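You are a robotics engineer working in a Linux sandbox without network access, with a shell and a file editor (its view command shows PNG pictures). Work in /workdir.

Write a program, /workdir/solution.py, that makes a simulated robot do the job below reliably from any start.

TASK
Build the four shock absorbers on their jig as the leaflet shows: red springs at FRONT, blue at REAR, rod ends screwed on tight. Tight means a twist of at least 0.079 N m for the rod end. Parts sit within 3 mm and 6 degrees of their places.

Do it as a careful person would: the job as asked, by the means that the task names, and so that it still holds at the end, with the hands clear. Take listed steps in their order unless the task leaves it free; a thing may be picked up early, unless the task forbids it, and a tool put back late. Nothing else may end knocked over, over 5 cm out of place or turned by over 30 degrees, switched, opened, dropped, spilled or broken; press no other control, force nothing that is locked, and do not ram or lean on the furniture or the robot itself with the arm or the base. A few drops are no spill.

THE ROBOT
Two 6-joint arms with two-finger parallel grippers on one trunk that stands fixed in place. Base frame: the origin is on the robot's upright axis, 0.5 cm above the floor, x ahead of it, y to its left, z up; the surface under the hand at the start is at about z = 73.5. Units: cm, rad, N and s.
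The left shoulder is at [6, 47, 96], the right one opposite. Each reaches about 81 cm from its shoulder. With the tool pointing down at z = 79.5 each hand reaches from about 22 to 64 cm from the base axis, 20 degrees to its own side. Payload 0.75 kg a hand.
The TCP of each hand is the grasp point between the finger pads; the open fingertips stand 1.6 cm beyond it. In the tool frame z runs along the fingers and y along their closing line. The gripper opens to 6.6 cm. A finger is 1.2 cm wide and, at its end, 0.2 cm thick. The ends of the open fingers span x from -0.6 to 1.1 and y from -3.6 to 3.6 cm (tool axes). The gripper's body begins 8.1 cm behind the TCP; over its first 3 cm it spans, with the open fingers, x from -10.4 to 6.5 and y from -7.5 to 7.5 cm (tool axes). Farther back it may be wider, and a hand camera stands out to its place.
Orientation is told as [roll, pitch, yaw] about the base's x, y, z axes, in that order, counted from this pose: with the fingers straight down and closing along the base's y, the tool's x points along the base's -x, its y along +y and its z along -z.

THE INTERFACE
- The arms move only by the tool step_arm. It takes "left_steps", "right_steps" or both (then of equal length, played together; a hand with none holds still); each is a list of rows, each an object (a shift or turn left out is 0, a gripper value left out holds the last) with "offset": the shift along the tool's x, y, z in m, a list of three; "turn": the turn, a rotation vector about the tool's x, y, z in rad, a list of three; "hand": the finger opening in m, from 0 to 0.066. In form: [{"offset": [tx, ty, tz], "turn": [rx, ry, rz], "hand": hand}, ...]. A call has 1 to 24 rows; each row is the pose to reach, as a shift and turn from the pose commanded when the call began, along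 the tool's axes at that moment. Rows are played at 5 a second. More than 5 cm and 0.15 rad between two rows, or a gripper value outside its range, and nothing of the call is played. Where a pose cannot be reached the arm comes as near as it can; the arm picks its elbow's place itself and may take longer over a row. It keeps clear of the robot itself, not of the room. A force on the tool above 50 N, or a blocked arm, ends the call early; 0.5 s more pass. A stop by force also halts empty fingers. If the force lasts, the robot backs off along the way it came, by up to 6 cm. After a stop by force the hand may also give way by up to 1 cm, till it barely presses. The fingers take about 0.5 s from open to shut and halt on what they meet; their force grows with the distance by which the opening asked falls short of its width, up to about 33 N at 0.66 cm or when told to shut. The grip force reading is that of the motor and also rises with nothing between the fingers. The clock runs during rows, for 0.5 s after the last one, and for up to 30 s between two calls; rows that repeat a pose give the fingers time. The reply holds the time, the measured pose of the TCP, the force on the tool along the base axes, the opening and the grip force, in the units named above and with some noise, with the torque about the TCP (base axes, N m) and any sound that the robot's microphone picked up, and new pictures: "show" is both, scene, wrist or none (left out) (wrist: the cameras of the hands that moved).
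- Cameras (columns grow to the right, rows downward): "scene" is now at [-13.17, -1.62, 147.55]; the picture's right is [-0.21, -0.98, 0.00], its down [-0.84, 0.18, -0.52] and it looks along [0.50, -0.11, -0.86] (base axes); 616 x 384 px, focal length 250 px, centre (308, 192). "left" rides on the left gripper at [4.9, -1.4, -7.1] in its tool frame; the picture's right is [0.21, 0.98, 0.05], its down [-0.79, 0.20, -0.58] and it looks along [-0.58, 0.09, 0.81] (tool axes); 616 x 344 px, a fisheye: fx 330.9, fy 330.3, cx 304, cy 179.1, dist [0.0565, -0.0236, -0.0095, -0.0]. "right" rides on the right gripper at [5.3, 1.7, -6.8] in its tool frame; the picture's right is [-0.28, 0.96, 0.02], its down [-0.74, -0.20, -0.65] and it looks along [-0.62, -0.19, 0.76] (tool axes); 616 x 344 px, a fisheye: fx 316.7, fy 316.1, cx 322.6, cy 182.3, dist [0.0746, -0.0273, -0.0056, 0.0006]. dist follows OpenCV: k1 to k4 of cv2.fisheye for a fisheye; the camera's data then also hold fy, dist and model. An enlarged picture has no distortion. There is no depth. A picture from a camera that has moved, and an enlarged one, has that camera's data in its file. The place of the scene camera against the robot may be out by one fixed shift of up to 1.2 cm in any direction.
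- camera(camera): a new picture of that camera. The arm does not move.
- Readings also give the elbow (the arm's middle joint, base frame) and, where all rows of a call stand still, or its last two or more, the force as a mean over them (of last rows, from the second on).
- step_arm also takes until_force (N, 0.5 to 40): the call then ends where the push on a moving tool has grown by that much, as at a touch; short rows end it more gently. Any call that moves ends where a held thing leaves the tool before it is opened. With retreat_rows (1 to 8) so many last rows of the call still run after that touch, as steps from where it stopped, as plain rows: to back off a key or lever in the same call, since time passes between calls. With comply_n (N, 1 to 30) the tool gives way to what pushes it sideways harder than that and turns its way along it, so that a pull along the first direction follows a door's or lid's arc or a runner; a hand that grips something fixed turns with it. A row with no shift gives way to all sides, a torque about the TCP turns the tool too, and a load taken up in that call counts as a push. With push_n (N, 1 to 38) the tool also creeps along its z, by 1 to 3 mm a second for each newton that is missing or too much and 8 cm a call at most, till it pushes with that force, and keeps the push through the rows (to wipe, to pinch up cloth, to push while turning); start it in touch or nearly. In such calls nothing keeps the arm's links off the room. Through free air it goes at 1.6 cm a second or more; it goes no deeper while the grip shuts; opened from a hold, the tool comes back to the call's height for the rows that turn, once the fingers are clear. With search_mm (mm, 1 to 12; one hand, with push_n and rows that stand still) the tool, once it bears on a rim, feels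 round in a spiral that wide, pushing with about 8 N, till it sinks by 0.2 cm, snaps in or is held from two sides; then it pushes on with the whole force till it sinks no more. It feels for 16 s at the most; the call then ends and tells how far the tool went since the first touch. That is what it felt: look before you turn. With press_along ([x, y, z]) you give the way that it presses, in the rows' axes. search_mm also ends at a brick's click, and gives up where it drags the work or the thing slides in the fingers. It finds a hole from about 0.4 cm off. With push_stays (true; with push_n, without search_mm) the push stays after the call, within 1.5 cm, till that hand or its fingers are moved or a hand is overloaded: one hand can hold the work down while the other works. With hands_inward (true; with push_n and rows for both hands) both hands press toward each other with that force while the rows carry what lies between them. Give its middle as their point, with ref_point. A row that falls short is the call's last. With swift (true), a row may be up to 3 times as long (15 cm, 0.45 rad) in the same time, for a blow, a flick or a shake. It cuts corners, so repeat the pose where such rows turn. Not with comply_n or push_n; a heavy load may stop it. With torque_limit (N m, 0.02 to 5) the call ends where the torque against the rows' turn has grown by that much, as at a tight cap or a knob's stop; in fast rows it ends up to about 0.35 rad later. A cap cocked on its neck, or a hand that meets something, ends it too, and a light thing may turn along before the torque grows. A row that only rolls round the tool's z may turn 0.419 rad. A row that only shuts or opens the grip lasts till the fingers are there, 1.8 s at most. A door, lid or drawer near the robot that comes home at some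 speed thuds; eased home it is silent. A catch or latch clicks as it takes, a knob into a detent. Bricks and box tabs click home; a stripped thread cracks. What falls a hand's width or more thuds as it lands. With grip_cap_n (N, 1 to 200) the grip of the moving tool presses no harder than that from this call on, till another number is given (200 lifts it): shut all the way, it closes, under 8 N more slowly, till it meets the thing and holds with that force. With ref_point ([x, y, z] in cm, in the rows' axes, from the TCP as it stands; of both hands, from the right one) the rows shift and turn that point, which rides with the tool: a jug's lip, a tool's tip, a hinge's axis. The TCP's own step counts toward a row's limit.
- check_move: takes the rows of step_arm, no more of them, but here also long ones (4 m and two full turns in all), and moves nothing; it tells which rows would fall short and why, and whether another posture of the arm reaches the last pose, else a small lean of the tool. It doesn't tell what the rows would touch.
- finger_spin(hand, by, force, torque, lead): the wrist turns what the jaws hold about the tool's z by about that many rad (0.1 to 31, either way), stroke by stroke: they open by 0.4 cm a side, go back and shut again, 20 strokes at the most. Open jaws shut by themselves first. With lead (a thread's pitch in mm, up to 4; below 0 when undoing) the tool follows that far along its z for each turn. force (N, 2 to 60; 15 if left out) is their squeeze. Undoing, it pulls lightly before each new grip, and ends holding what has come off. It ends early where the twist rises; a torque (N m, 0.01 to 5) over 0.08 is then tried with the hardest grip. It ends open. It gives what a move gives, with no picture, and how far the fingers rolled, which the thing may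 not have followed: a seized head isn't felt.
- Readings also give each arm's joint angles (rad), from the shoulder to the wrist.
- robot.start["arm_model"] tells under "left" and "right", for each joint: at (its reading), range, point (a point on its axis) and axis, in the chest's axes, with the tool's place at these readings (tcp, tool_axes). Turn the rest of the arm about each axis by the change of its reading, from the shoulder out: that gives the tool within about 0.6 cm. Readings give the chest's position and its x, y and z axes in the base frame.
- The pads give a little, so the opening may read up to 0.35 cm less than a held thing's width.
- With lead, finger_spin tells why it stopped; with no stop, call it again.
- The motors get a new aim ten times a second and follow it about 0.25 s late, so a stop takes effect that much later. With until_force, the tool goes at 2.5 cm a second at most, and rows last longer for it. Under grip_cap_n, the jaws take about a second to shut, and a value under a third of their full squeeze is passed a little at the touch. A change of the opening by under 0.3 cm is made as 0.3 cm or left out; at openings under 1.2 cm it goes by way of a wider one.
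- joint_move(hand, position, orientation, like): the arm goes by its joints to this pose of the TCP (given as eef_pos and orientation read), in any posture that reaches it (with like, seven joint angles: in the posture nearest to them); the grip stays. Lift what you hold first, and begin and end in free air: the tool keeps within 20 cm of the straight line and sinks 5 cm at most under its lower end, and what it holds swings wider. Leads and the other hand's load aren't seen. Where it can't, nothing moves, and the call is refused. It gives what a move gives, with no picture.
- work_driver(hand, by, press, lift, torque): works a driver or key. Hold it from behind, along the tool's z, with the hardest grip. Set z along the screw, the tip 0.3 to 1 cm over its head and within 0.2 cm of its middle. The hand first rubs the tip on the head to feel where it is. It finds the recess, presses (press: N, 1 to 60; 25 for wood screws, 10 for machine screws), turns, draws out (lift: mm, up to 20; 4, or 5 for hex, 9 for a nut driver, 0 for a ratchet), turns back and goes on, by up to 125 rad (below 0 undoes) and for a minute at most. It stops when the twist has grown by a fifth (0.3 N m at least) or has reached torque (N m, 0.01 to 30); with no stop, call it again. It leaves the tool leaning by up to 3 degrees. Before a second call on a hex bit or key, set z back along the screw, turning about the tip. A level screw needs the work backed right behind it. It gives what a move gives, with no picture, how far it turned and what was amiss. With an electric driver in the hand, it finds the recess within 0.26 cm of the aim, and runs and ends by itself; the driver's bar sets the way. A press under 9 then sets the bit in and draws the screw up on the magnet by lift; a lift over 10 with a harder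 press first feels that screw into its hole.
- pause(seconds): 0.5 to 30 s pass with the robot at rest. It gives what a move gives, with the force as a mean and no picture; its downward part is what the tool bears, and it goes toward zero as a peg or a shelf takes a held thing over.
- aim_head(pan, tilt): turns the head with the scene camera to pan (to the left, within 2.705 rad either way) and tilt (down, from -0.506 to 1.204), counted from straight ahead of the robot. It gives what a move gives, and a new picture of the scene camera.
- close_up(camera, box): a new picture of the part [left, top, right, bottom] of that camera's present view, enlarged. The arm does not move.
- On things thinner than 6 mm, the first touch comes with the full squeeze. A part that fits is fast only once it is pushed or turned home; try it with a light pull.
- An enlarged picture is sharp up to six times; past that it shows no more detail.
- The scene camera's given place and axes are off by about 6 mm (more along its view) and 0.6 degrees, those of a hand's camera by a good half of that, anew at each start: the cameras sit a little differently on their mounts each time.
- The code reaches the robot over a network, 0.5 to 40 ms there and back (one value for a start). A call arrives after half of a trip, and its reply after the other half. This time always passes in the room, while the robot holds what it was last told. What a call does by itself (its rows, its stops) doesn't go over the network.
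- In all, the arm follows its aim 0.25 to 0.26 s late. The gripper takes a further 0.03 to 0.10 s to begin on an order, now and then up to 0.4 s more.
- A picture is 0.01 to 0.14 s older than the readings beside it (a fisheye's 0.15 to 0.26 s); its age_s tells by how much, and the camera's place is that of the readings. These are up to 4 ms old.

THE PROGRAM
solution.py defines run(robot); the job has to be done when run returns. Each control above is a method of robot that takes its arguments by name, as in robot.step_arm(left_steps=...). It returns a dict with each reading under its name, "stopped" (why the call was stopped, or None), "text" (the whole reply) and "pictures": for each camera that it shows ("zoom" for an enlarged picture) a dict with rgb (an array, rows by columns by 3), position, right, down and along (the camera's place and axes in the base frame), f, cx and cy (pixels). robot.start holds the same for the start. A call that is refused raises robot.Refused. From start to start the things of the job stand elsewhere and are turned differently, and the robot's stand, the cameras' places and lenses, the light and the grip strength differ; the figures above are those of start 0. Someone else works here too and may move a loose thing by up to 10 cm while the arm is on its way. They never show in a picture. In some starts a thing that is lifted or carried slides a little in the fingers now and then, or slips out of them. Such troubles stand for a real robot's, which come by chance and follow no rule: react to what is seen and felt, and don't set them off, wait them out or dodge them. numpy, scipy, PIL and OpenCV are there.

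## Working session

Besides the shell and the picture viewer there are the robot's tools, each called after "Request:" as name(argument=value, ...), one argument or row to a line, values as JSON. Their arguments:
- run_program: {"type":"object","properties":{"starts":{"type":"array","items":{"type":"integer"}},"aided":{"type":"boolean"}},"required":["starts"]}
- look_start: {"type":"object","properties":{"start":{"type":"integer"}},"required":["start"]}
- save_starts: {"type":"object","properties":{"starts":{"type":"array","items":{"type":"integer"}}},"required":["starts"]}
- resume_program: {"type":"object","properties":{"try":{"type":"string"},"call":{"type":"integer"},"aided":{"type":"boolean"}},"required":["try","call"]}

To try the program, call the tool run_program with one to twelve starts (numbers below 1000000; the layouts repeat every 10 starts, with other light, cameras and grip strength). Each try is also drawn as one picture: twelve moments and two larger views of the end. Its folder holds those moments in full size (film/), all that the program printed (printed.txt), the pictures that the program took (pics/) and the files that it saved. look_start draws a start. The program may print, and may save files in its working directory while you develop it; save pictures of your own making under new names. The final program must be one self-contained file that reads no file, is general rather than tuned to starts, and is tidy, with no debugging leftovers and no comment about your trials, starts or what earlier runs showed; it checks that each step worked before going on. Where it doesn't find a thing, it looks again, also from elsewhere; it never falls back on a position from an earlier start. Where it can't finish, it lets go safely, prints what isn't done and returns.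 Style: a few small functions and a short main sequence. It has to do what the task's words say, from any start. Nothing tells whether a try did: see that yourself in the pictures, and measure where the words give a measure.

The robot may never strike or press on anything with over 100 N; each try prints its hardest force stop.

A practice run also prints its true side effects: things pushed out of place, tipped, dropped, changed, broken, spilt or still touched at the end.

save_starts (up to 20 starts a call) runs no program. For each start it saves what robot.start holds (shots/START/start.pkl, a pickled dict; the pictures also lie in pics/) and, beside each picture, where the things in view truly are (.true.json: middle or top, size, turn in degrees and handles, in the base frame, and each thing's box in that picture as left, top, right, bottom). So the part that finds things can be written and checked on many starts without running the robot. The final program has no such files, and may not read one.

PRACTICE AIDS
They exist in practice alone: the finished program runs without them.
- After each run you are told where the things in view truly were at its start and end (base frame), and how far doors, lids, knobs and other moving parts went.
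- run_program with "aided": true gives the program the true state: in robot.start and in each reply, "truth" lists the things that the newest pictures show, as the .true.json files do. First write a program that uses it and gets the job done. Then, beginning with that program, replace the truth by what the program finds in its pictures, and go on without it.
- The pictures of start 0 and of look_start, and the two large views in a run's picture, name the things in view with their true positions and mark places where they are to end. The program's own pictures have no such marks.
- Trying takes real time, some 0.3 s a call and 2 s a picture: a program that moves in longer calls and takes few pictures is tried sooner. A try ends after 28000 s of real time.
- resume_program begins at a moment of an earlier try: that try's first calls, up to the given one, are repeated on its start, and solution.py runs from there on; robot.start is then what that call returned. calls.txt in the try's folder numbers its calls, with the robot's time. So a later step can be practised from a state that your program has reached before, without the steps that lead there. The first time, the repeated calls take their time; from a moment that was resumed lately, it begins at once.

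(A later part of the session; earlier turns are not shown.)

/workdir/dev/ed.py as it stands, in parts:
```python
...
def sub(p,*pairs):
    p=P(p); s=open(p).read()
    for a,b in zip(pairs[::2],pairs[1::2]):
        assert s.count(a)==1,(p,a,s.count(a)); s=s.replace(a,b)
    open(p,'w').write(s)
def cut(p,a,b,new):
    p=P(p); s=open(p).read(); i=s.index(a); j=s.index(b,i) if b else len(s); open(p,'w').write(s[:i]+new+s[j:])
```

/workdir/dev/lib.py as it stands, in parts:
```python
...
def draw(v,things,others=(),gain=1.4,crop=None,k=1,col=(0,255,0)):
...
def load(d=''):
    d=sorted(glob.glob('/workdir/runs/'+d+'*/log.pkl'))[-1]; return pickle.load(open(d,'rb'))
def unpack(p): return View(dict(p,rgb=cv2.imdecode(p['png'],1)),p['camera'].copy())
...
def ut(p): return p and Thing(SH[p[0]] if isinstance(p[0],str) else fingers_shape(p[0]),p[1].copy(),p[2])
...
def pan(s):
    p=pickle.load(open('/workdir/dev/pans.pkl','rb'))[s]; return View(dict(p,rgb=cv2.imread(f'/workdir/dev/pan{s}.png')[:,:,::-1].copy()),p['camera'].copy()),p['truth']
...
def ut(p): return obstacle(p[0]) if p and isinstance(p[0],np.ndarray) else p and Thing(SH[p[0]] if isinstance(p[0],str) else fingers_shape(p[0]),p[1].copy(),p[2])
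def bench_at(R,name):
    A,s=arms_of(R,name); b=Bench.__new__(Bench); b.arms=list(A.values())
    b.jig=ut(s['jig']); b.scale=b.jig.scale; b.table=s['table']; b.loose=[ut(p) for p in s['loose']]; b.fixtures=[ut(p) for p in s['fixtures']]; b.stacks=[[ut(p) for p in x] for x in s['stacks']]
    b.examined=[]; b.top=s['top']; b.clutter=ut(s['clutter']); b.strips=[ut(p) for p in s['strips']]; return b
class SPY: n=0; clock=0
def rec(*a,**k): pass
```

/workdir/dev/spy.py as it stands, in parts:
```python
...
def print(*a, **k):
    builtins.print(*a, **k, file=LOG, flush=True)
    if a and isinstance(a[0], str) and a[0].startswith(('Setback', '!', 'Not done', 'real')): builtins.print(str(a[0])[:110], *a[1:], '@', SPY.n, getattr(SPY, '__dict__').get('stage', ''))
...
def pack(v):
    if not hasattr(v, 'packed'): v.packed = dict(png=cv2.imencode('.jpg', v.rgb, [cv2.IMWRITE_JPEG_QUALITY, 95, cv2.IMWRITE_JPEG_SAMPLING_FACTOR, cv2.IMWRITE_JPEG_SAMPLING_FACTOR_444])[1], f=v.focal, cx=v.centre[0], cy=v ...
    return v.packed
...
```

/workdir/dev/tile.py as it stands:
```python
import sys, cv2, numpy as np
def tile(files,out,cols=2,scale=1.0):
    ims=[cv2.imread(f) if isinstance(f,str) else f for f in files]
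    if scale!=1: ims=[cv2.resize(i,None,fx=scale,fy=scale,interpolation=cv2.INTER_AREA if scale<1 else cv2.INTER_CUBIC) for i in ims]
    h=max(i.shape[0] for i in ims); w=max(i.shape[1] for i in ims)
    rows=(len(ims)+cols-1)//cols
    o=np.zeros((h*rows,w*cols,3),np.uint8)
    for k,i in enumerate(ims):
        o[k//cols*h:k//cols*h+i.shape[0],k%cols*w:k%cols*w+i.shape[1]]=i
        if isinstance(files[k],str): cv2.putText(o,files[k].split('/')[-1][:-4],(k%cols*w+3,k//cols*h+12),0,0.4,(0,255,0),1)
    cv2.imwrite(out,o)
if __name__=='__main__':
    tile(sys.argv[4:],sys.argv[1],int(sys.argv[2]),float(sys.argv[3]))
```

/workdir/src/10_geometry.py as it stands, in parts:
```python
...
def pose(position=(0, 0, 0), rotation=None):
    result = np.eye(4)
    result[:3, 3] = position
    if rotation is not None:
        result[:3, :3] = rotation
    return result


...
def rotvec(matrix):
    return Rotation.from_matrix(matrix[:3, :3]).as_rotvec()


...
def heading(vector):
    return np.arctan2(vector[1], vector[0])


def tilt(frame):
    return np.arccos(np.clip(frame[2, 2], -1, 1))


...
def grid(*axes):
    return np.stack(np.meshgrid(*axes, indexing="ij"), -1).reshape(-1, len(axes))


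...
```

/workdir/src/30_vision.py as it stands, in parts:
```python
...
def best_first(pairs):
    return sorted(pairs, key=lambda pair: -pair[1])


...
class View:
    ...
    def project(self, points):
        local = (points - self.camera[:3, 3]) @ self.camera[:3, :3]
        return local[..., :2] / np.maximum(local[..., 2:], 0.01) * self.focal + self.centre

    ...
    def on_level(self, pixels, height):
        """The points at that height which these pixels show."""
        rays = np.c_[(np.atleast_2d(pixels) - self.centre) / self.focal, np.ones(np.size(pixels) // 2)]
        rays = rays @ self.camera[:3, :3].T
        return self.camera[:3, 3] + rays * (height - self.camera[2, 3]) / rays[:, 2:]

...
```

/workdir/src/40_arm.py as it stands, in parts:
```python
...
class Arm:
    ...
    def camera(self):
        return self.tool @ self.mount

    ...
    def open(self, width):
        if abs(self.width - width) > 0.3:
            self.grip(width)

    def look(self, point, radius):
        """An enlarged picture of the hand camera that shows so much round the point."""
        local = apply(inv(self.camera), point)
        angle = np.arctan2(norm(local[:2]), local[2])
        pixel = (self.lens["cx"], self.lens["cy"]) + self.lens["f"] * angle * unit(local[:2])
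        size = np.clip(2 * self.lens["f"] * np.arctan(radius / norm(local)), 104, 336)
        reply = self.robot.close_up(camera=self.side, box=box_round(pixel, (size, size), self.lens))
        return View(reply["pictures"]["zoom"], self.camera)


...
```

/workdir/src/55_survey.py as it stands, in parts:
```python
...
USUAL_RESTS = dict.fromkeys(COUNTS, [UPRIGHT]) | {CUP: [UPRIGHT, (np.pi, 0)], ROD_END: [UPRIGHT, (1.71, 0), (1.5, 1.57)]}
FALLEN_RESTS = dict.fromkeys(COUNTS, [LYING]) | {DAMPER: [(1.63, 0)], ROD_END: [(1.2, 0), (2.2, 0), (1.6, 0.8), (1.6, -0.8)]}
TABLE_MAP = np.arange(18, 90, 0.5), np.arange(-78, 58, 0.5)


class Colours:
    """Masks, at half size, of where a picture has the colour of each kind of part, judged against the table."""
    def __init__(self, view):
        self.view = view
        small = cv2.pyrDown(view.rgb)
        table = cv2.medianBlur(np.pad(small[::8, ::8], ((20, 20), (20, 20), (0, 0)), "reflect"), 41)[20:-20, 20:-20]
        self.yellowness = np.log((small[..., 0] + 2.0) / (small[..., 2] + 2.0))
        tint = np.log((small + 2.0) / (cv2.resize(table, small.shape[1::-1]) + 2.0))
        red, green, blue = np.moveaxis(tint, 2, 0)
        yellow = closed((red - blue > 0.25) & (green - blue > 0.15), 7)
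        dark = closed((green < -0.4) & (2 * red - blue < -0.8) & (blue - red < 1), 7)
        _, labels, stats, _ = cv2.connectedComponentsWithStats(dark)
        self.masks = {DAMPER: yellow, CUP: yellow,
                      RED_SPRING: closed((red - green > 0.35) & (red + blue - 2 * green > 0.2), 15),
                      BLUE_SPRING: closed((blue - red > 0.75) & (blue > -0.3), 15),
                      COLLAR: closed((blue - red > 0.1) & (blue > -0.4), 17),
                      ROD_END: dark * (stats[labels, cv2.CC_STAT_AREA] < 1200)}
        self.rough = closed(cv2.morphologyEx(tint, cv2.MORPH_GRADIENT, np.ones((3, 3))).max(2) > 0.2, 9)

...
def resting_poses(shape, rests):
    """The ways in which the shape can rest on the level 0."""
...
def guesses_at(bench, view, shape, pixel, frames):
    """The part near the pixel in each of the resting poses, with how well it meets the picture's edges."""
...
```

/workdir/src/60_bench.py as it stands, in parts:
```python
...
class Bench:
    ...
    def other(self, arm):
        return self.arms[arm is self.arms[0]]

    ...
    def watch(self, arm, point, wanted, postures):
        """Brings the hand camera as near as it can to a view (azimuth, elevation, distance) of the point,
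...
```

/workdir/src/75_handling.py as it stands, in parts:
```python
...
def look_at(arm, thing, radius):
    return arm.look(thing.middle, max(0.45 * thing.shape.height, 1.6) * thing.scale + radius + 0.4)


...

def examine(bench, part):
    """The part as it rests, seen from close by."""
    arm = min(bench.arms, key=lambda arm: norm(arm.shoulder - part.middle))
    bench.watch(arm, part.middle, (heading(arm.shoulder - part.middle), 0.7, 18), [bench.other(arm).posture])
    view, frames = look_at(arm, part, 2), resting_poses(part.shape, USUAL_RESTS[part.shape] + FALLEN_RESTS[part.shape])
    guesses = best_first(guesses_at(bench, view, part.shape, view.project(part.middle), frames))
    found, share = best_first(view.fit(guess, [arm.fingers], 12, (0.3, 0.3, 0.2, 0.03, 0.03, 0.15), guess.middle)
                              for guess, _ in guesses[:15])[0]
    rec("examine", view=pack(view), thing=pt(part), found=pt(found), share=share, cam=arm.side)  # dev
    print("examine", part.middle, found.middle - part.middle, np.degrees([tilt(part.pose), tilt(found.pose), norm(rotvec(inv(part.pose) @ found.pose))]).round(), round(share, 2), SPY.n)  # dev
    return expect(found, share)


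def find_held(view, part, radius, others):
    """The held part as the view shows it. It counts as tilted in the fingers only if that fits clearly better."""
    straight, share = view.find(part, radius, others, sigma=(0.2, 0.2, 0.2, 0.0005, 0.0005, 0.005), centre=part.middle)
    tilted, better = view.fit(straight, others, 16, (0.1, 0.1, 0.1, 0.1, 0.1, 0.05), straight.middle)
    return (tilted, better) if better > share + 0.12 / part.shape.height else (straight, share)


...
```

View /workdir/dev/a.png

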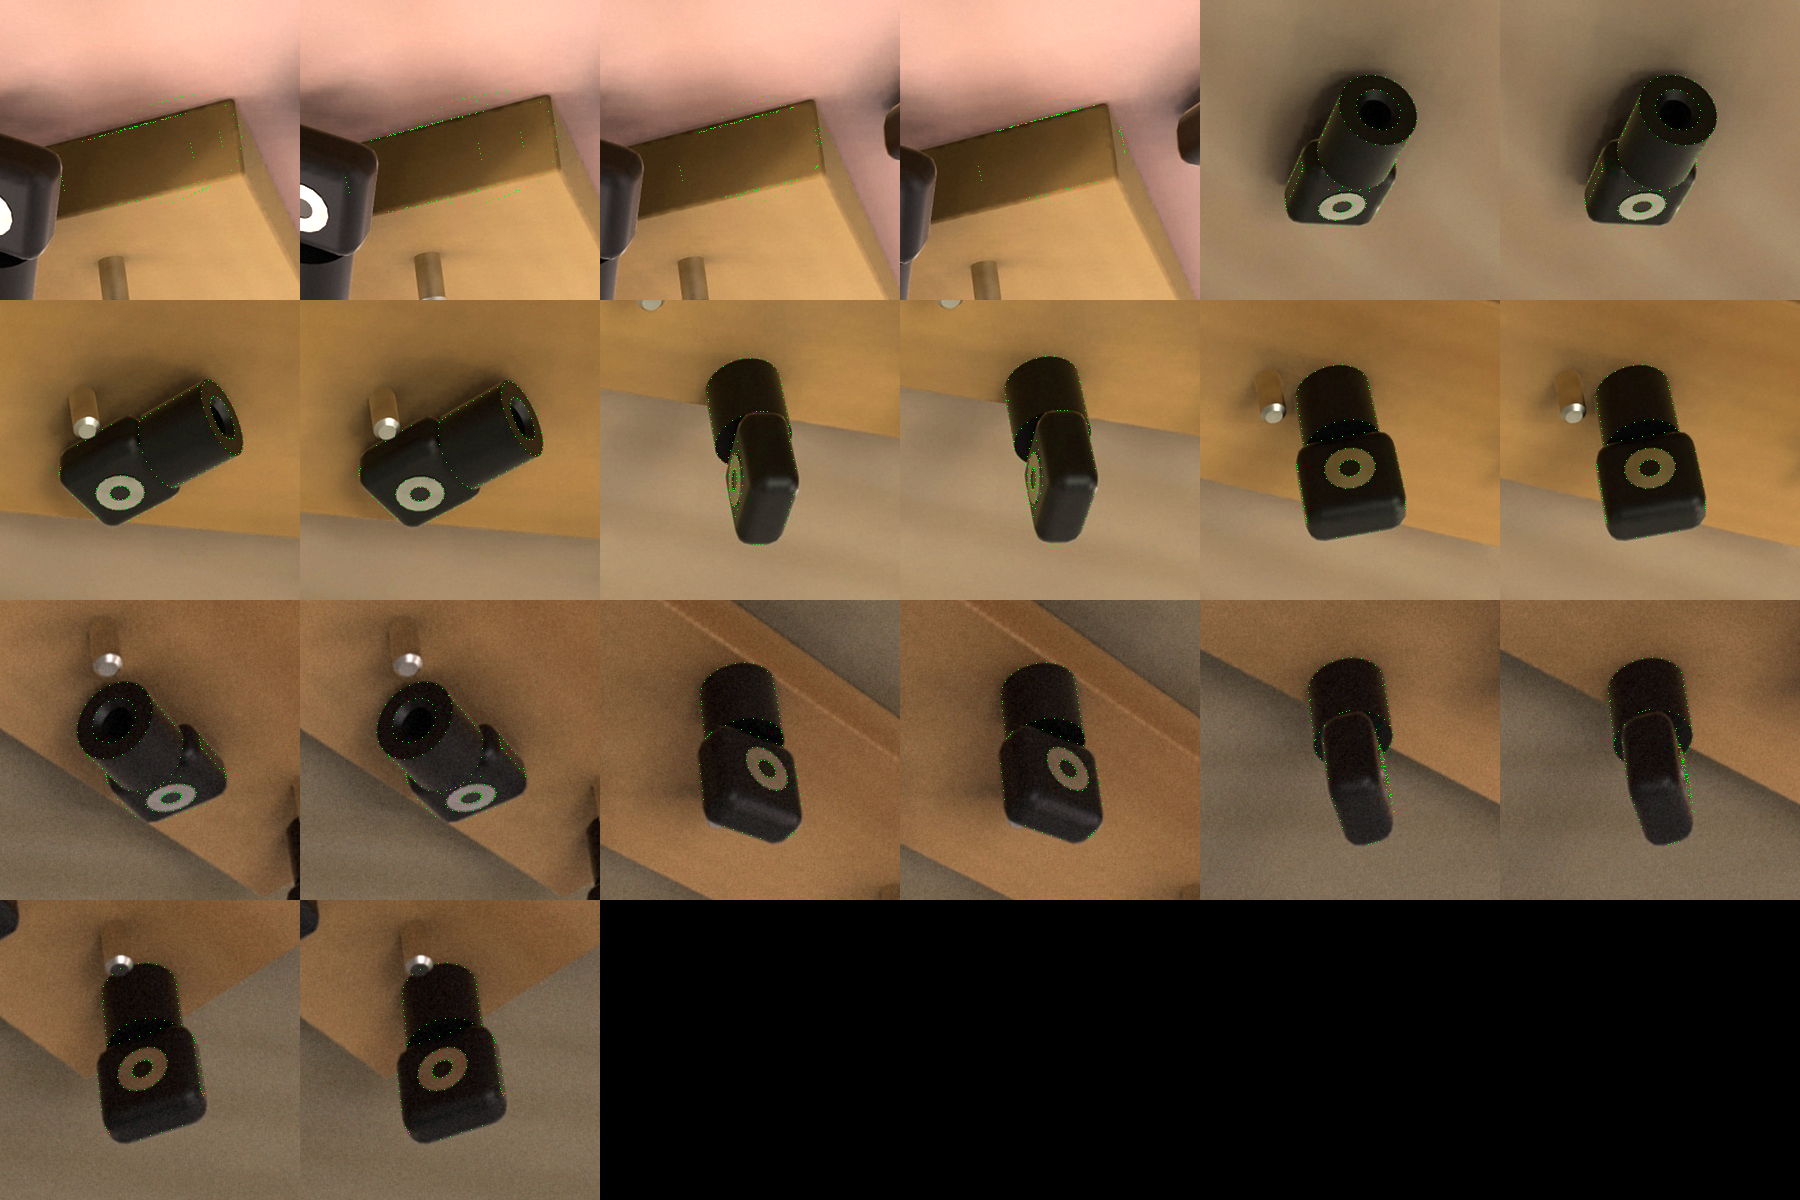

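```bash
cd /workdir/dev; cat ed.py; python3 - <<'EOF'
from ed import *
sub('55','''FALLEN_RESTS = dict.fromkeys(COUNTS, [LYING]) | {DAMPER: [(1.63, 0)], ROD_END: [(1.2, 0), (2.2, 0), (1.6, 0.8), (1.6, -0.8)]}
''','''FALLEN_RESTS = dict.fromkeys(COUNTS, [LYING]) | {DAMPER: [(1.63, 0)], ROD_END: [(1.2, 0), (2.2, 0), (1.6, 0.8), (1.6, -0.8)]}
LEANING_RESTS = grid([0.4, 0.8, 1.1, 1.4, 1.7, 2.0, 2.3, 2.7], np.arange(6) * np.pi / 6)
''')
sub('55','''        _, labels, stats, _ = cv2.connectedComponentsWithStats(dark)
''','''        _, labels, stats, _ = cv2.connectedComponentsWithStats(dark)
        pixel = 2 * norm(view.on_level(view.size / 2, ROUGH_TABLE) - view.camera[:3, 3]) / view.focal
''')
sub('55','''(stats[labels, cv2.CC_STAT_AREA] < 1200)}''','''(stats[labels, cv2.CC_STAT_AREA] * pixel ** 2 < 17)}''')
cut('75','def examine(','def find_held(','''def find_resting(bench, view, part, others):
    """The part as it rests or leans in a view from close by, and its score."""
    colours, fits = Colours(view), []
    for rests, play in (USUAL_RESTS[part.shape], 0.03), (LEANING_RESTS, 0.15):
        guesses = guesses_at(bench, view, part.shape, view.project(part.middle), resting_poses(part.shape, rests))
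        for guess, _ in best_first((guess, colours.score(guess, share)) for guess, share in best_first(guesses)[:200])[:15]:
            for reach in 16, 8:
                guess, share = view.fit(guess, others, reach, (0.3, 0.3, 0.2, play, play, 0.15), guess.middle)
            fits.append((guess, colours.score(guess, share)))
        if best_first(fits)[0][1] > LEAST_SCORES[part.shape] + 0.1:
            break
    return best_first(fits)[0]


def examine(bench, part):
    """Looks at a loose rod end from close by, as the overview is too coarse to tell how it lies."""
    if part.shape is not ROD_END or part in bench.examined:
        return part
    arm = min(bench.arms, key=lambda arm: norm(arm.shoulder - part.middle))
    bench.watch(arm, part.middle, (heading(arm.shoulder - part.middle), 0.7, 18), [bench.other(arm).posture])
    view = look_at(arm, part, 2)
    found, score = find_resting(bench, view, part, [arm.fingers])
    rec("examine", view=pack(view), thing=pt(part), found=pt(found), share=score, cam=arm.side)  # dev
    print("examine", part.middle, found.middle - part.middle, np.degrees([tilt(part.pose), tilt(found.pose), norm(rotvec(inv(part.pose) @ found.pose))]).round(), round(score, 2), SPY.n)  # dev
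    bench.loose.remove(part)
    if score < LEAST_SCORES[ROD_END] - 0.15:
        return None
    bench.loose.append(found)
    bench.examined.append(found)
    return found


''')
EOF
cat > t_ex.py <<'EOF'
from lib import *
R,C=load('032_start42')
b=bench_at(R,'damper 1 try 1')
rs=[(b,r) for r in R if r['tag']=='find' and r['thing'][0]=='rod end'][:4]
for run in ('032_start0','032_start45'):
    R,C=load(run); b=bench_at(R,'rod end 2 try 0'); rs+=[(b,r) for r in R if r['tag']=='examine'][:4]
ims=[]
for b,r in rs:
    view=unpack(r['view']); part=ut(r['thing']); t=time.time()
    f,s=find_resting(b,view,part,[]); c=Colours(view)
    print(round(s,2),round(c.score(f,0),2),f.middle-part.middle,f.pose[2,:3],round(time.time()-t,1))
    ims+=[draw(view,[f],k=.5)]
v,_=pan(0); print(17/(2 * norm(v.on_level(v.size / 2, ROUGH_TABLE) - v.camera[:3, 3]) / v.focal)**2)
tile(ims,'a.png',6)
EOF
timeout 280 python3 t_ex.py
```

```text
import glob
def P(p): return p if '/' in p else glob.glob('/workdir/src/%s*.py'%p)[0]
def sub(p,*pairs):
    p=P(p); s=open(p).read()
    for a,b in zip(pairs[::2],pairs[1::2]):
        assert s.count(a)==1,(p,a,s.count(a)); s=s.replace(a,b)
    open(p,'w').write(s)
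def cut(p,a,b,new):
    p=P(p); s=open(p).read(); i=s.index(a); j=s.index(b,i) if b else len(s); open(p,'w').write(s[:i]+new+s[j:])
1.13 0.42 [-0.168  0.558  0.605] [ 0.503 -0.743 -0.443] 6.7
1.12 0.42 [-0.21   0.55   0.601] [ 0.507 -0.741 -0.44 ] 6.3
1.13 0.42 [-0.2    0.513  0.584] [ 0.496 -0.745 -0.446] 6.6
1.12 0.42 [-0.178  0.569  0.61 ] [ 0.501 -0.743 -0.443] 6.7
1.07 0.41 [-0.229 -0.352  0.215] [-0.014  0.986 -0.167] 1.0
1.25 0.44 [-0.055 -0.117 -0.081] [-0.031  0.987 -0.159] 1.0
1.07 0.43 [-0.229 -0.251  0.11 ] [-0.034 -0.026  0.999] 0.9
1.29 0.43 [-0.104 -0.148 -0.   ] [ 0.011 -0.03   0.999] 0.9
1.07 0.44 [-0.27  -0.211  0.286] [-0.008  0.988 -0.155] 0.9
1.23 0.45 [-0.091 -0.157  0.099] [ 0.011 -0.021  1.   ] 0.9
1.04 0.41 [-0.351 -0.171  0.378] [ 0.074 -0.019  0.997] 0.9
1.21 0.39 [-0.033 -0.205  0.075] [ 0.001 -0.021  1.   ] 0.9
1164.8450984489807
```

View /workdir/dev/a.png

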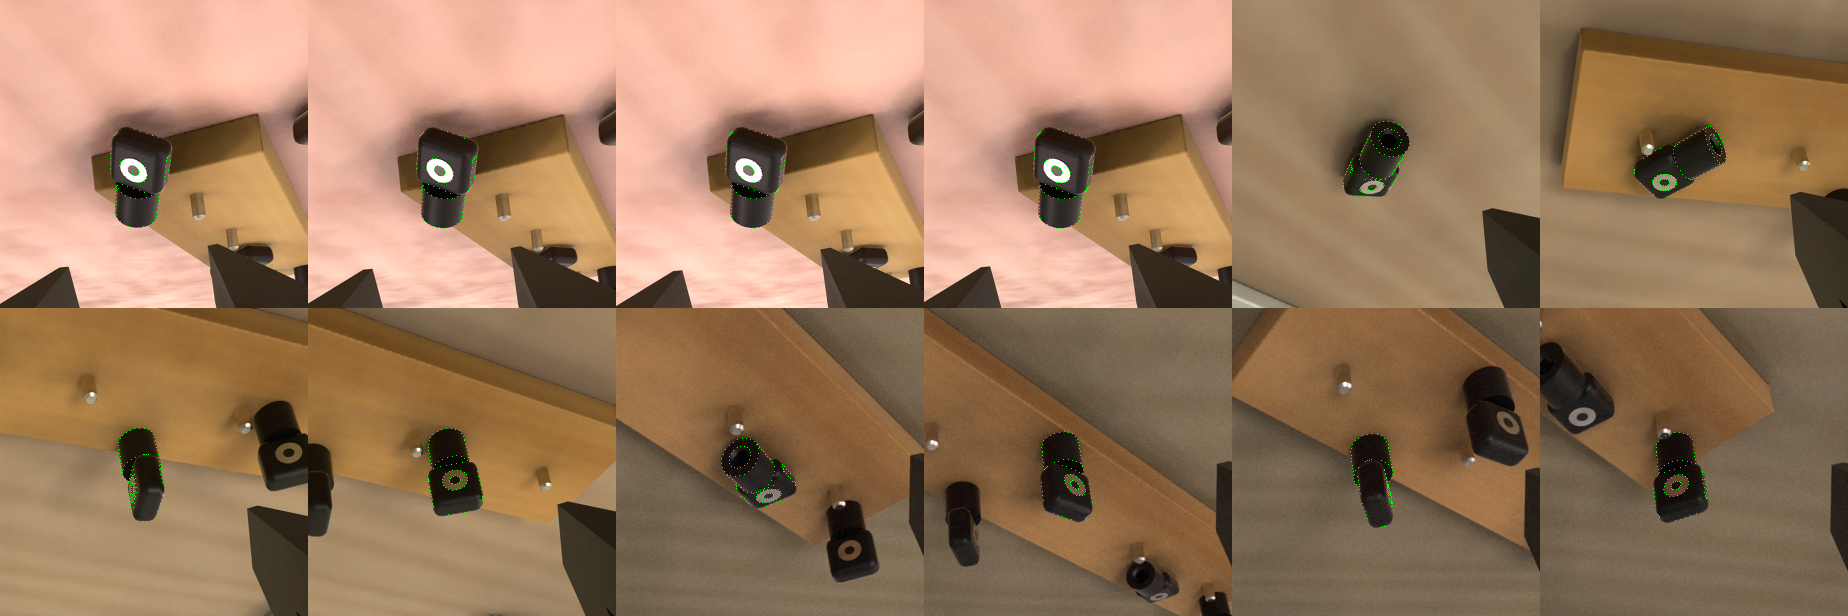

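```bash
cd /workdir/dev; ./lg 032_start3 "-- rod end 1 try 0" 150 | cut -c1-150 | awk 'NR<28 || NR>52'
```

```text
-- rod end 1 try 0 call 1570 t 1665
examine [53.53 -21.36 74.89] [-0.2 -0.23 0.17] [98. 99. 2.] 0.69 1596
examine [29.15 -24.09 76.34] [-0.13 -0.37 0.1] [0. 2. 4.] 0.76 1599
examine [32.03 -29.16 76.34] [-0.18 -0.3 0.11] [0. 2. 2.] 0.78 1602
examine [32.3 -21.72 75.04] [-0.1 -0.26 0.12] [86. 88. 2.] 0.7 1605
fetch rod end 0.3
 sight moved [-0.01 -0.23 -0.25] 1611
take right rod end [0. 26.] 1.85 [29.35 -24.48 75.8] off [0.33 -0.03 -0.64] miss [-0.06 -0.02 -0.05] 0.55 q2 1.80 1616
 load moved [-0.13 -0.59 0.09] 10.0 0.56 1618
 plan right 1 0.35 1.03
-- ready rod end 1 call 1618 t 1707
 r [0.07 -0.12 1.77] 0.56 0.78 [0. 0.] l [-0.34 -0.63 2.29] 0.29 0.83 [-1. 0.] => [0.07 -0.11 1.76] err [0.02 0.02 -0.02] 1626
 r [-0.05 -0.12 0.4] 0.58 0.64 [-0. 0.] l [-0.56 -0.51 1.05] 0.43 0.83 [5. -5.] => [-0.35 -0.63 0.97] err [0.34 0.57 -0.51] 1631
 r [0.32 0.57 0.1] 0.59 0.7 [-0. -0.] l [-0.29 -0.7 1.68] 0.31 0.82 [-0. -0.] => [-0.37 -0.62 1.49] err [0.76 1.23 -1.34] 1636
 r [0.1 0.33 0.56] 0.61 0.21 [1. 1.] l [-0.39 -0.2 0.5] 0.25 0.33 [0. 0.] => [-0.01 0.05 0.27] err [0.76 1.23 -1.34] 1641
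 peck [0.04 0.28 0.28]
 wiggle [0.01 0.13 0.25]
 r [0.23 0.46 -0.09] 0.62 0.22 [1. 0.] l [-0.11 -0.27 0.36] 0.31 0.35 [1. -4.] => [-0.15 -0.24 0.36] err [0.92 1.6 -1.45] 1645
 r [0.07 0.26 0.26] 0.59 0.22 [1. 1.] l [-0.28 -0.2 0.51] 0.26 0.33 [-0. 0.] => [-0.01 -0.04 0.39] err [0.92 1.6 -1.45] 1648
 peck [0.13 0.35 0.44]
 wiggle [0.14 0.17 0.44]
 r [0.4 0.82 0.84] 0.59 0.27 [1. -0.] l [0.09 -0.33 0.43] 0.18 0.31 [-1. -1.] => [0.14 0.17 0.44] err [0.92 1.6 -1.45] 1652
 r [0.08 0.18 0.43] 0.61 0.21 [1. -0.] l [-0.13 -0.23 0.48] 0.23 0.31 [-0. -0.] => [0.01 0.04 0.38] err [0.92 1.6 -1.45] 1655
 peck [0.01 0.27 0.4]
 wiggle [-0.11 0.02 0.39]
 r [0.21 0.68 0.68] 0.57 0.2 [1. -0.] l [0. -0.62 0.39] 0.33 0.3 [4. 7.] => [-0.11 0.02 0.39] err [0.92 1.6 -1.45] 1659
 r [-0.01 0.43 1.06] 0.6 0.22 [2. 1.] l [-0.07 -0.24 0.44] 0.26 0.34 [0. 0.] => [-0. -0.12 0.38] err [0.92 1.6 -1.45] 1664
 load moved [0.08 0.18 -0.12] 2.0 0.59 1718
 r [-0.07 -0.12 1.31] 0.53 0.73 [0. -0.] l [-0.29 -0.26 0.98] 0.18 0.84 [4. -4.] => [-0.06 -0.11 1.31] err [0.03 0.02 0.04] 1721
 r [-0.07 -0.07 0.44] 0.52 0.64 [-0. 0.] l [-0.26 0.04 0.07] 0.11 0.85 [-0. 0.] => [-0.07 -0.08 0.45] err [0.06 0.04 0.05] 1726
 peck [-0.04 -0.09 -1.04]
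 r [-0.06 -0.13 -1.01] 0.57 0.55 [0. 0.] l [-0.2 -0.13 -1.46] 0.28 0.82 [-17. 3.] => [-0.05 -0.12 -1.02] err [0.06 0.04 0.04] 1729
 r [0.07 0.01 0.25] 0.5 0.65 [-0. 0.] l [-0.26 0.01 0.08] 0.14 0.83 [-0. 0.] => [0.07 0. 0.26] err [0.08 0.05 0.05] 1732
 peck [-0.15 -0.03 -1.]
 r [-0.14 -0.09 -0.95] 0.58 0.59 [0. 0.] l [-0.02 0.42 -0.76] 0.15 0.83 [0. 0.] => [-0.13 -0.08 -0.96] err [0.04 0.05 0.05] 1735
 r [-0.03 0.04 0.16] 0.52 0.61 [0. 0.] l [-0.29 0.02 0.08] 0.13 0.85 [0. 0.] => [-0.04 0.03 0.17] err [0.08 0.05 0.02] 1740
 peck [-0.13 -0.17 -0.93]
 r [-0.11 -0.15 -0.9] 0.53 0.59 [0. 0.] l [-0.09 -0.1 -0.74] 0.19 0.81 [0. 0.] => [-0.11 -0.16 -0.91] err [0.07 0.05 -0.] 1743
 r [0.12 0.03 0.32] 0.55 0.66 [-0. -0.] l [-0.13 -0.09 0.06] 0.11 0.83 [-0. -0.] => [0.12 0.03 0.32] err [0.07 0.03 0.04] 1748
 peck [-0.07 -0.11 -1.03]
 r [-0.07 -0.14 -1.03] 0.56 0.56 [0. 0.] l [-0.17 -0.26 -1.23] 0.18 0.83 [0. 0.] => [-0.06 -0.14 -1.03] err [0.06 0.05 0.05] 1751
 r [0.06 0. 0.32] 0.55 0.67 [-0. -0.] l [-0.13 -0.13 0.06] 0.16 0.84 [-0. -0.] => [0.06 0. 0.32] err [0.05 0.04 0.03] 1756
 peck [-0.09 -0.02 -1.06]
 r [-0.1 -0.01 -0.87] 0.55 0.64 [0. 0.] l [0. 0.42 -0.75] 0.18 0.82 [0. 0.] => [-0.09 0. -0.91] err [0.04 0.01 -0.11] 1759
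 r [-0.16 -0. 0.02] 0.56 0.59 [0. 0.] l [-0.81 -0.6 0.12] 0.36 0.82 [6. -1.] => [-0.59 -0.7 0.13] err [0.48 0.74 -0.06] 1764
 r [0.57 0.71 0.27] 0.55 0.73 [-0. -0.] l [0.65 -0.27 1.82] 0.23 0.81 [-11. 0.] => [0.45 0.51 0.39] err [0.06 0.22 -0.1] 1769
 r [-0.12 0.28 0.16] 0.51 0.65 [0. -0.] l [-0.41 0.07 0.1] 0.17 0.84 [0. -0.] => [-0.16 0.21 0.22] err [0.1 0.12 -0.03] 1774
 r [-0.01 0.06 0.24] 0.58 0.65 [-0. -0.] l [-0.22 -0.02 0.07] 0.15 0.84 [-0. -0.] => [-0.01 0.06 0.24] err [0.09 0.06 0.01] 1778
 peck [-0.14 -0.02 -0.69]
 r [-0.09 0.07 -0.77] 0.54 0.64 [0. 0.] l [0.06 0.5 -0.76] 0.17 0.84 [0. 0.] => [-0.11 0.04 -0.74] err [0.08 0.06 0.03] 1781
seat rod end 1 [0.03 0.15 -0.72] 0.26 0.26 1787
Setback: the rod end does not show in its seat
-- rod end 1 try 2 call 1787 t 1884
seat rod end 1 [0.18 0.22 -0.01] 0.24 0.24 1795
seat rod end 1 [0.15 -0.18 -0.34] 0.24 0.24 1802
examine [31.75 -21.47 75.95] [0.42 -0.59 -0.79] [86. 88. 2.] 0.77 1823
fetch rod end 0.29
take right rod end [0. 26.] 1.85 [32.26 -29.23 76.19] off [0.41 0.23 -0.26] miss [-0.04 -0.07 -0.03] 0.54 q2 1.78 1831
 load moved [0.03 0.21 0.17] 5.0 0.6 1833
 plan right 1 0.64 1.03
-- ready rod end 1 call 1833 t 1933
 r [-0.34 -0.11 1.21] 0.6 0.82 [1. 0.] l [-0.39 0.04 1.04] 0.75 0.84 [1. 3.] => [-0.32 0.04 1.04] err [0.08 -0.08 0.19] 1844
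 r [0.09 -0.07 0.83] 0.68 0.79 [-1. -2.] l [-0.04 0.09 0.66] 0.7 0.84 [1. 3.] => [0.1 0.09 0.64] err [0.09 -0.1 0.25] 1849
 peck [-0.02 0.15 -0.35]
 r [-0.03 -0.13 -0.2] 0.64 0.65 [-0. -0.] l [-0.21 0.01 -0.36] 0.64 0.57 [4. 2.] => [-0.02 0.01 -0.38] err [0.09 0.14 0.21] 1852
seat rod end 1 [0.01 -0.04 0.43] 0.59 0.59 1859
-- screw 1 call 1859 t 1965
(0.58 0.58 0.14) (1.24 1.24 0.14) (0.57 0.58 0.15) (1.24 1.24 0.07) (0.58 0.58 0.11) (1.24 1.24 0.15) (0.58 0.58 0.14) (1.27 1.24 0.13) (0.58 0.58 0.1
seat rod end 1 [0.02 0. -0.04] 0.71 0.71 2003
-- rod end 2 try 0 call 2003 t 2202
fetch rod end 3.54
take right rod end [165. -46.] 0.4 [32.47 -22.26 75.12] off [0.26 -0.28 -0.05] miss [0.05 -0. -0.] 0.89 q2 1.97 2010
 load moved [0.15 0.23 -0.06] 12.0 0.72 2012
 plan right 2 6.06 1.03
 load moved [-0.01 0.09 -0.45] 5.0 0.75 2016
put down right [30. -4. 74.42] [-0.03 0. -0.2] 2018
examine [29.97 -4. 75.43] [-0.14 -0.68 0.06] [0. 2. 179.] 0.8 2025
fetch rod end 0.14
take right rod end [0. 26.] 1.85 [30.05 -4.35 75.17] off [0.22 0.32 -0.32] miss [0.11 0.07 0.11] 0.54 q2 0.87 2038
 load moved [0.08 0.22 0.16] 3.0 0.56 2040
 plan right 2 0.07 1.03
-- ready rod end 2 call 2040 t 2253
 r [0.08 -0.13 1.51] 0.61 0.82 [-0. -0.] l [0.11 -0.02 1.41] 0.75 0.81 [-0. 1.] => [0.12 -0.03 1.41] err [-0.01 -0.09 0.14] 2049
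 r [0.01 -0.2 0.28] 0.59 0.77 [-0. 0.] l [0.06 -0.11 0.2] 0.67 0.8 [-2. 2.] => [0.04 -0.1 0.2] err [-0.01 -0.1 0.12] 2054
 peck [0.01 0.07 -0.36]
 r [-0.01 -0.13 -0.26] 0.58 0.8 [-0. -0.] l [-0.02 0.04 -0.38] 0.57 0.71 [-0. -0.] => [0.04 0.02 -0.38] err [-0.05 -0.06 0.16] 2057
seat rod end 2 [-0. -0.01 0.43] 0.53 0.53 2063
-- screw 2 call 2063 t 2281
(1.24 1.24 0.08) (0.58 0.58 0.08) (1.24 1.24 0.03) (0.58 0.58 0.10) (1.24 1.24 0.11) (0.58 0.58 0.04) (1.24 1.24 0.12) (0.58 0.58 0.08) (1.24 1.24 -0.
seat rod end 2 [0. 0.03 -0.03] 0.53 0.42 2187
-- rod end 0 try 0 call 2187 t 2494
fetch rod end 3.7
Setback: the rod end is not where it was expected
 sigma=(1, 1, 1, 0.002, 0.002, 0.1), centre=thing.middle))
-- rod end 0 try 1 call 2191 t 2502
examine [42.53 -21.07 75.04] [-0.31 0.33 -0.06] [86. 93. 147.] 0.46 2214
fetch rod end 5.13
take right rod end [90. 120.] 0.4 [53.52 -21.67 75.06] off [0.19 -0.08 -0.01] miss [0.01 0.04 0.02] 0.85 q2 1.34 2223
 load moved [-0.08 0.04 -0.04] 15.0 0.44 2225
 plan right 0 inf 1.03
 hand over 2.01
 load moved [0.01 -0.01 -0.01] 0.0 0.38 2231
Setback: the rod end is not where it was expected
 sigma=(1, 1, 1, 0.002, 0.002, 0.1), centre=thing.middle))
-- rod end 0 try 2 call 2236 t 2551
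 plan right 0 inf 1.03
 hand over 2.04
 load moved [0.01 -0.01 -0.] 0.0 0.41 2243
Setback: the rod end is not where it was expected
 sigma=(1, 1, 1, 0.002, 0.002, 0.1), centre=thing.middle))
-- rod end 0 try 3 call 2247 t 2565
 plan right 0 inf 1.03
 hand over 2.04
 load moved [-0.02 0.03 0.01] 0.0 0.43 2254
Setback: the rod end is not where it was expected
 sigma=(1, 1, 1, 0.002, 0.002, 0.1), centre=thing.middle))
-- rod end 0 try 4 call 2258 t 2580
 plan right 0 inf 1.03
 hand over 1.99
 load moved [0.01 -0.01 -0.] 0.0 0.42 2265
Setback: the rod end is not where it was expected
 sigma=(1, 1, 1, 0.002, 0.002, 0.1), centre=thing.middle))
-- rod end 0 try 5 call 2269 t 2595
 plan right 0 inf 1.03
 hand over 2.0
```

```bash
cd /workdir/dev; cat > p.py <<'EOF'
# p.py run calls [size]: raw pictures by call number
import sys,glob,cv2,numpy as np,json,os
from tile import tile
d=sorted(glob.glob('/workdir/runs/'+sys.argv[1]+'*'))[-1]; size=int(sys.argv[3]) if len(sys.argv)>3 else 330; ims=[]
fs=sorted((f for f in glob.glob(d+'/pics/*_zoom.png')),key=lambda f:int(os.path.basename(f).split('_')[0]))
cs=[int(l.split()[0]) for l in open(d+'/calls.txt') if 'close_up' in l]; F=dict(zip(cs[::-1],fs[::-1]))
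for c in eval(sys.argv[2]):
    if c in F:
        f=F[c]; im=cv2.imread(f); k=size/max(im.shape[:2]); im=cv2.resize((255*(im/255.)**.7).astype(np.uint8),None,fx=k,fy=k,interpolation=cv2.INTER_AREA)
        if json.load(open(f[:-4]+'.json'))['down'][2]>0: im=im[::-1,::-1].copy()
        cv2.putText(im,str(c),(3,14),0,.5,(255,0,255),1); ims.append(im)
tile(ims,'a.png',min(len(ims),1700//size))
EOF
python3 p.py 032_start3 '[1599,1609,1611,1613,1618,1623,1625,1626,1630,1631,1720,1721,1728,1729,1787]' 330
```

```text
(no output)
```

View /workdir/dev/a.png

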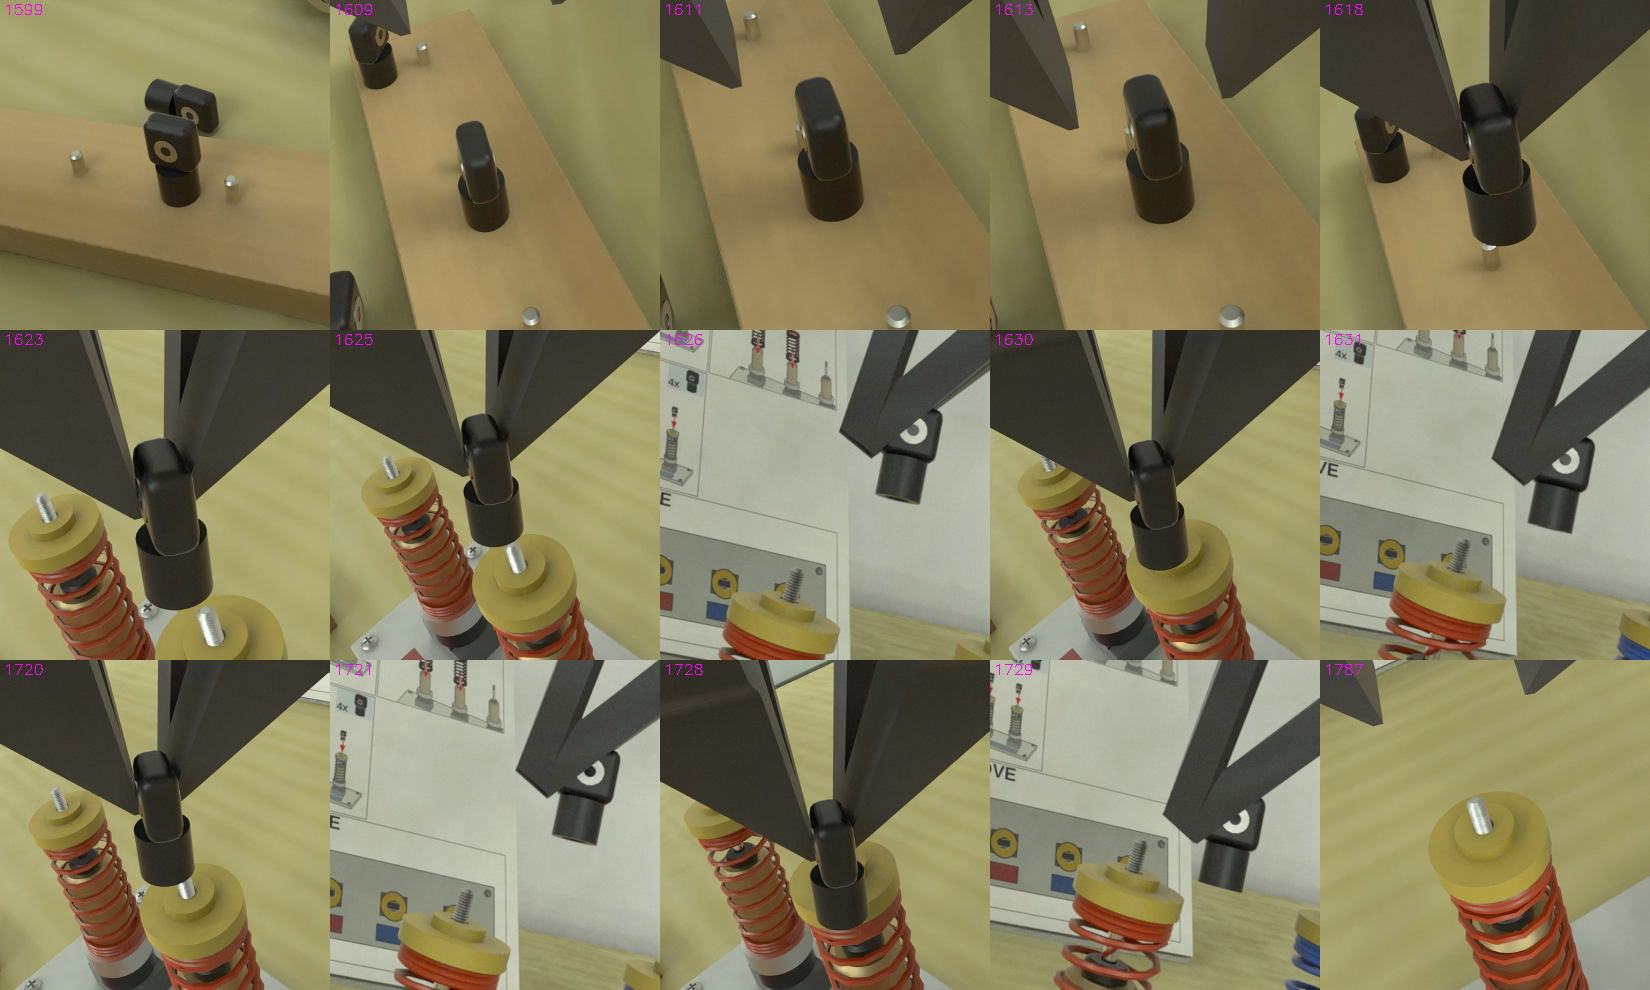

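```bash
cd /workdir/dev; timeout 280 python3 - <<'EOF'
from lib import *
obs=[]
for run in ('032_start0','032_start45','033_start0','031_start9','030_start9','029_start3','029_start5'):
    try: R,C=load(run)
    except Exception as e: print(run,'none'); continue
    rs=[dict(r,run=run,truth=None) for r in R if 'found' in r and isinstance(r['found'][0],str) and r['found'][0]=='rod end' and r.get('cam')!='scene']
    print(run,len(rs)); obs+=rs
pickle.dump(obs,open('rodobs.pkl','wb'))
ims=[]
for r in [r for r in obs if r['tag']=='load'][::3][:6]:
    v=unpack(r['view']); ims.append(draw(v,[ut(r['found'])],[ut(o) for o in r['others']],gain=2.5,crop=280,k=2)[::-1,::-1].copy()); print(r['run'],r['call'],r['share'])
tile(ims,'a.png',3)
EOF
```

```text
032_start0 80
032_start45 66
033_start0 0
031_start9 34
030_start9 7
029_start3 0
029_start5 0
032_start0 921 0.584445731362474
032_start0 1085 0.5796045635858957
032_start0 1277 0.7068353504138277
032_start0 1443 0.7196870301776134
032_start0 1472 0.8253355153669741
032_start45 1136 0.5067973912731606
```

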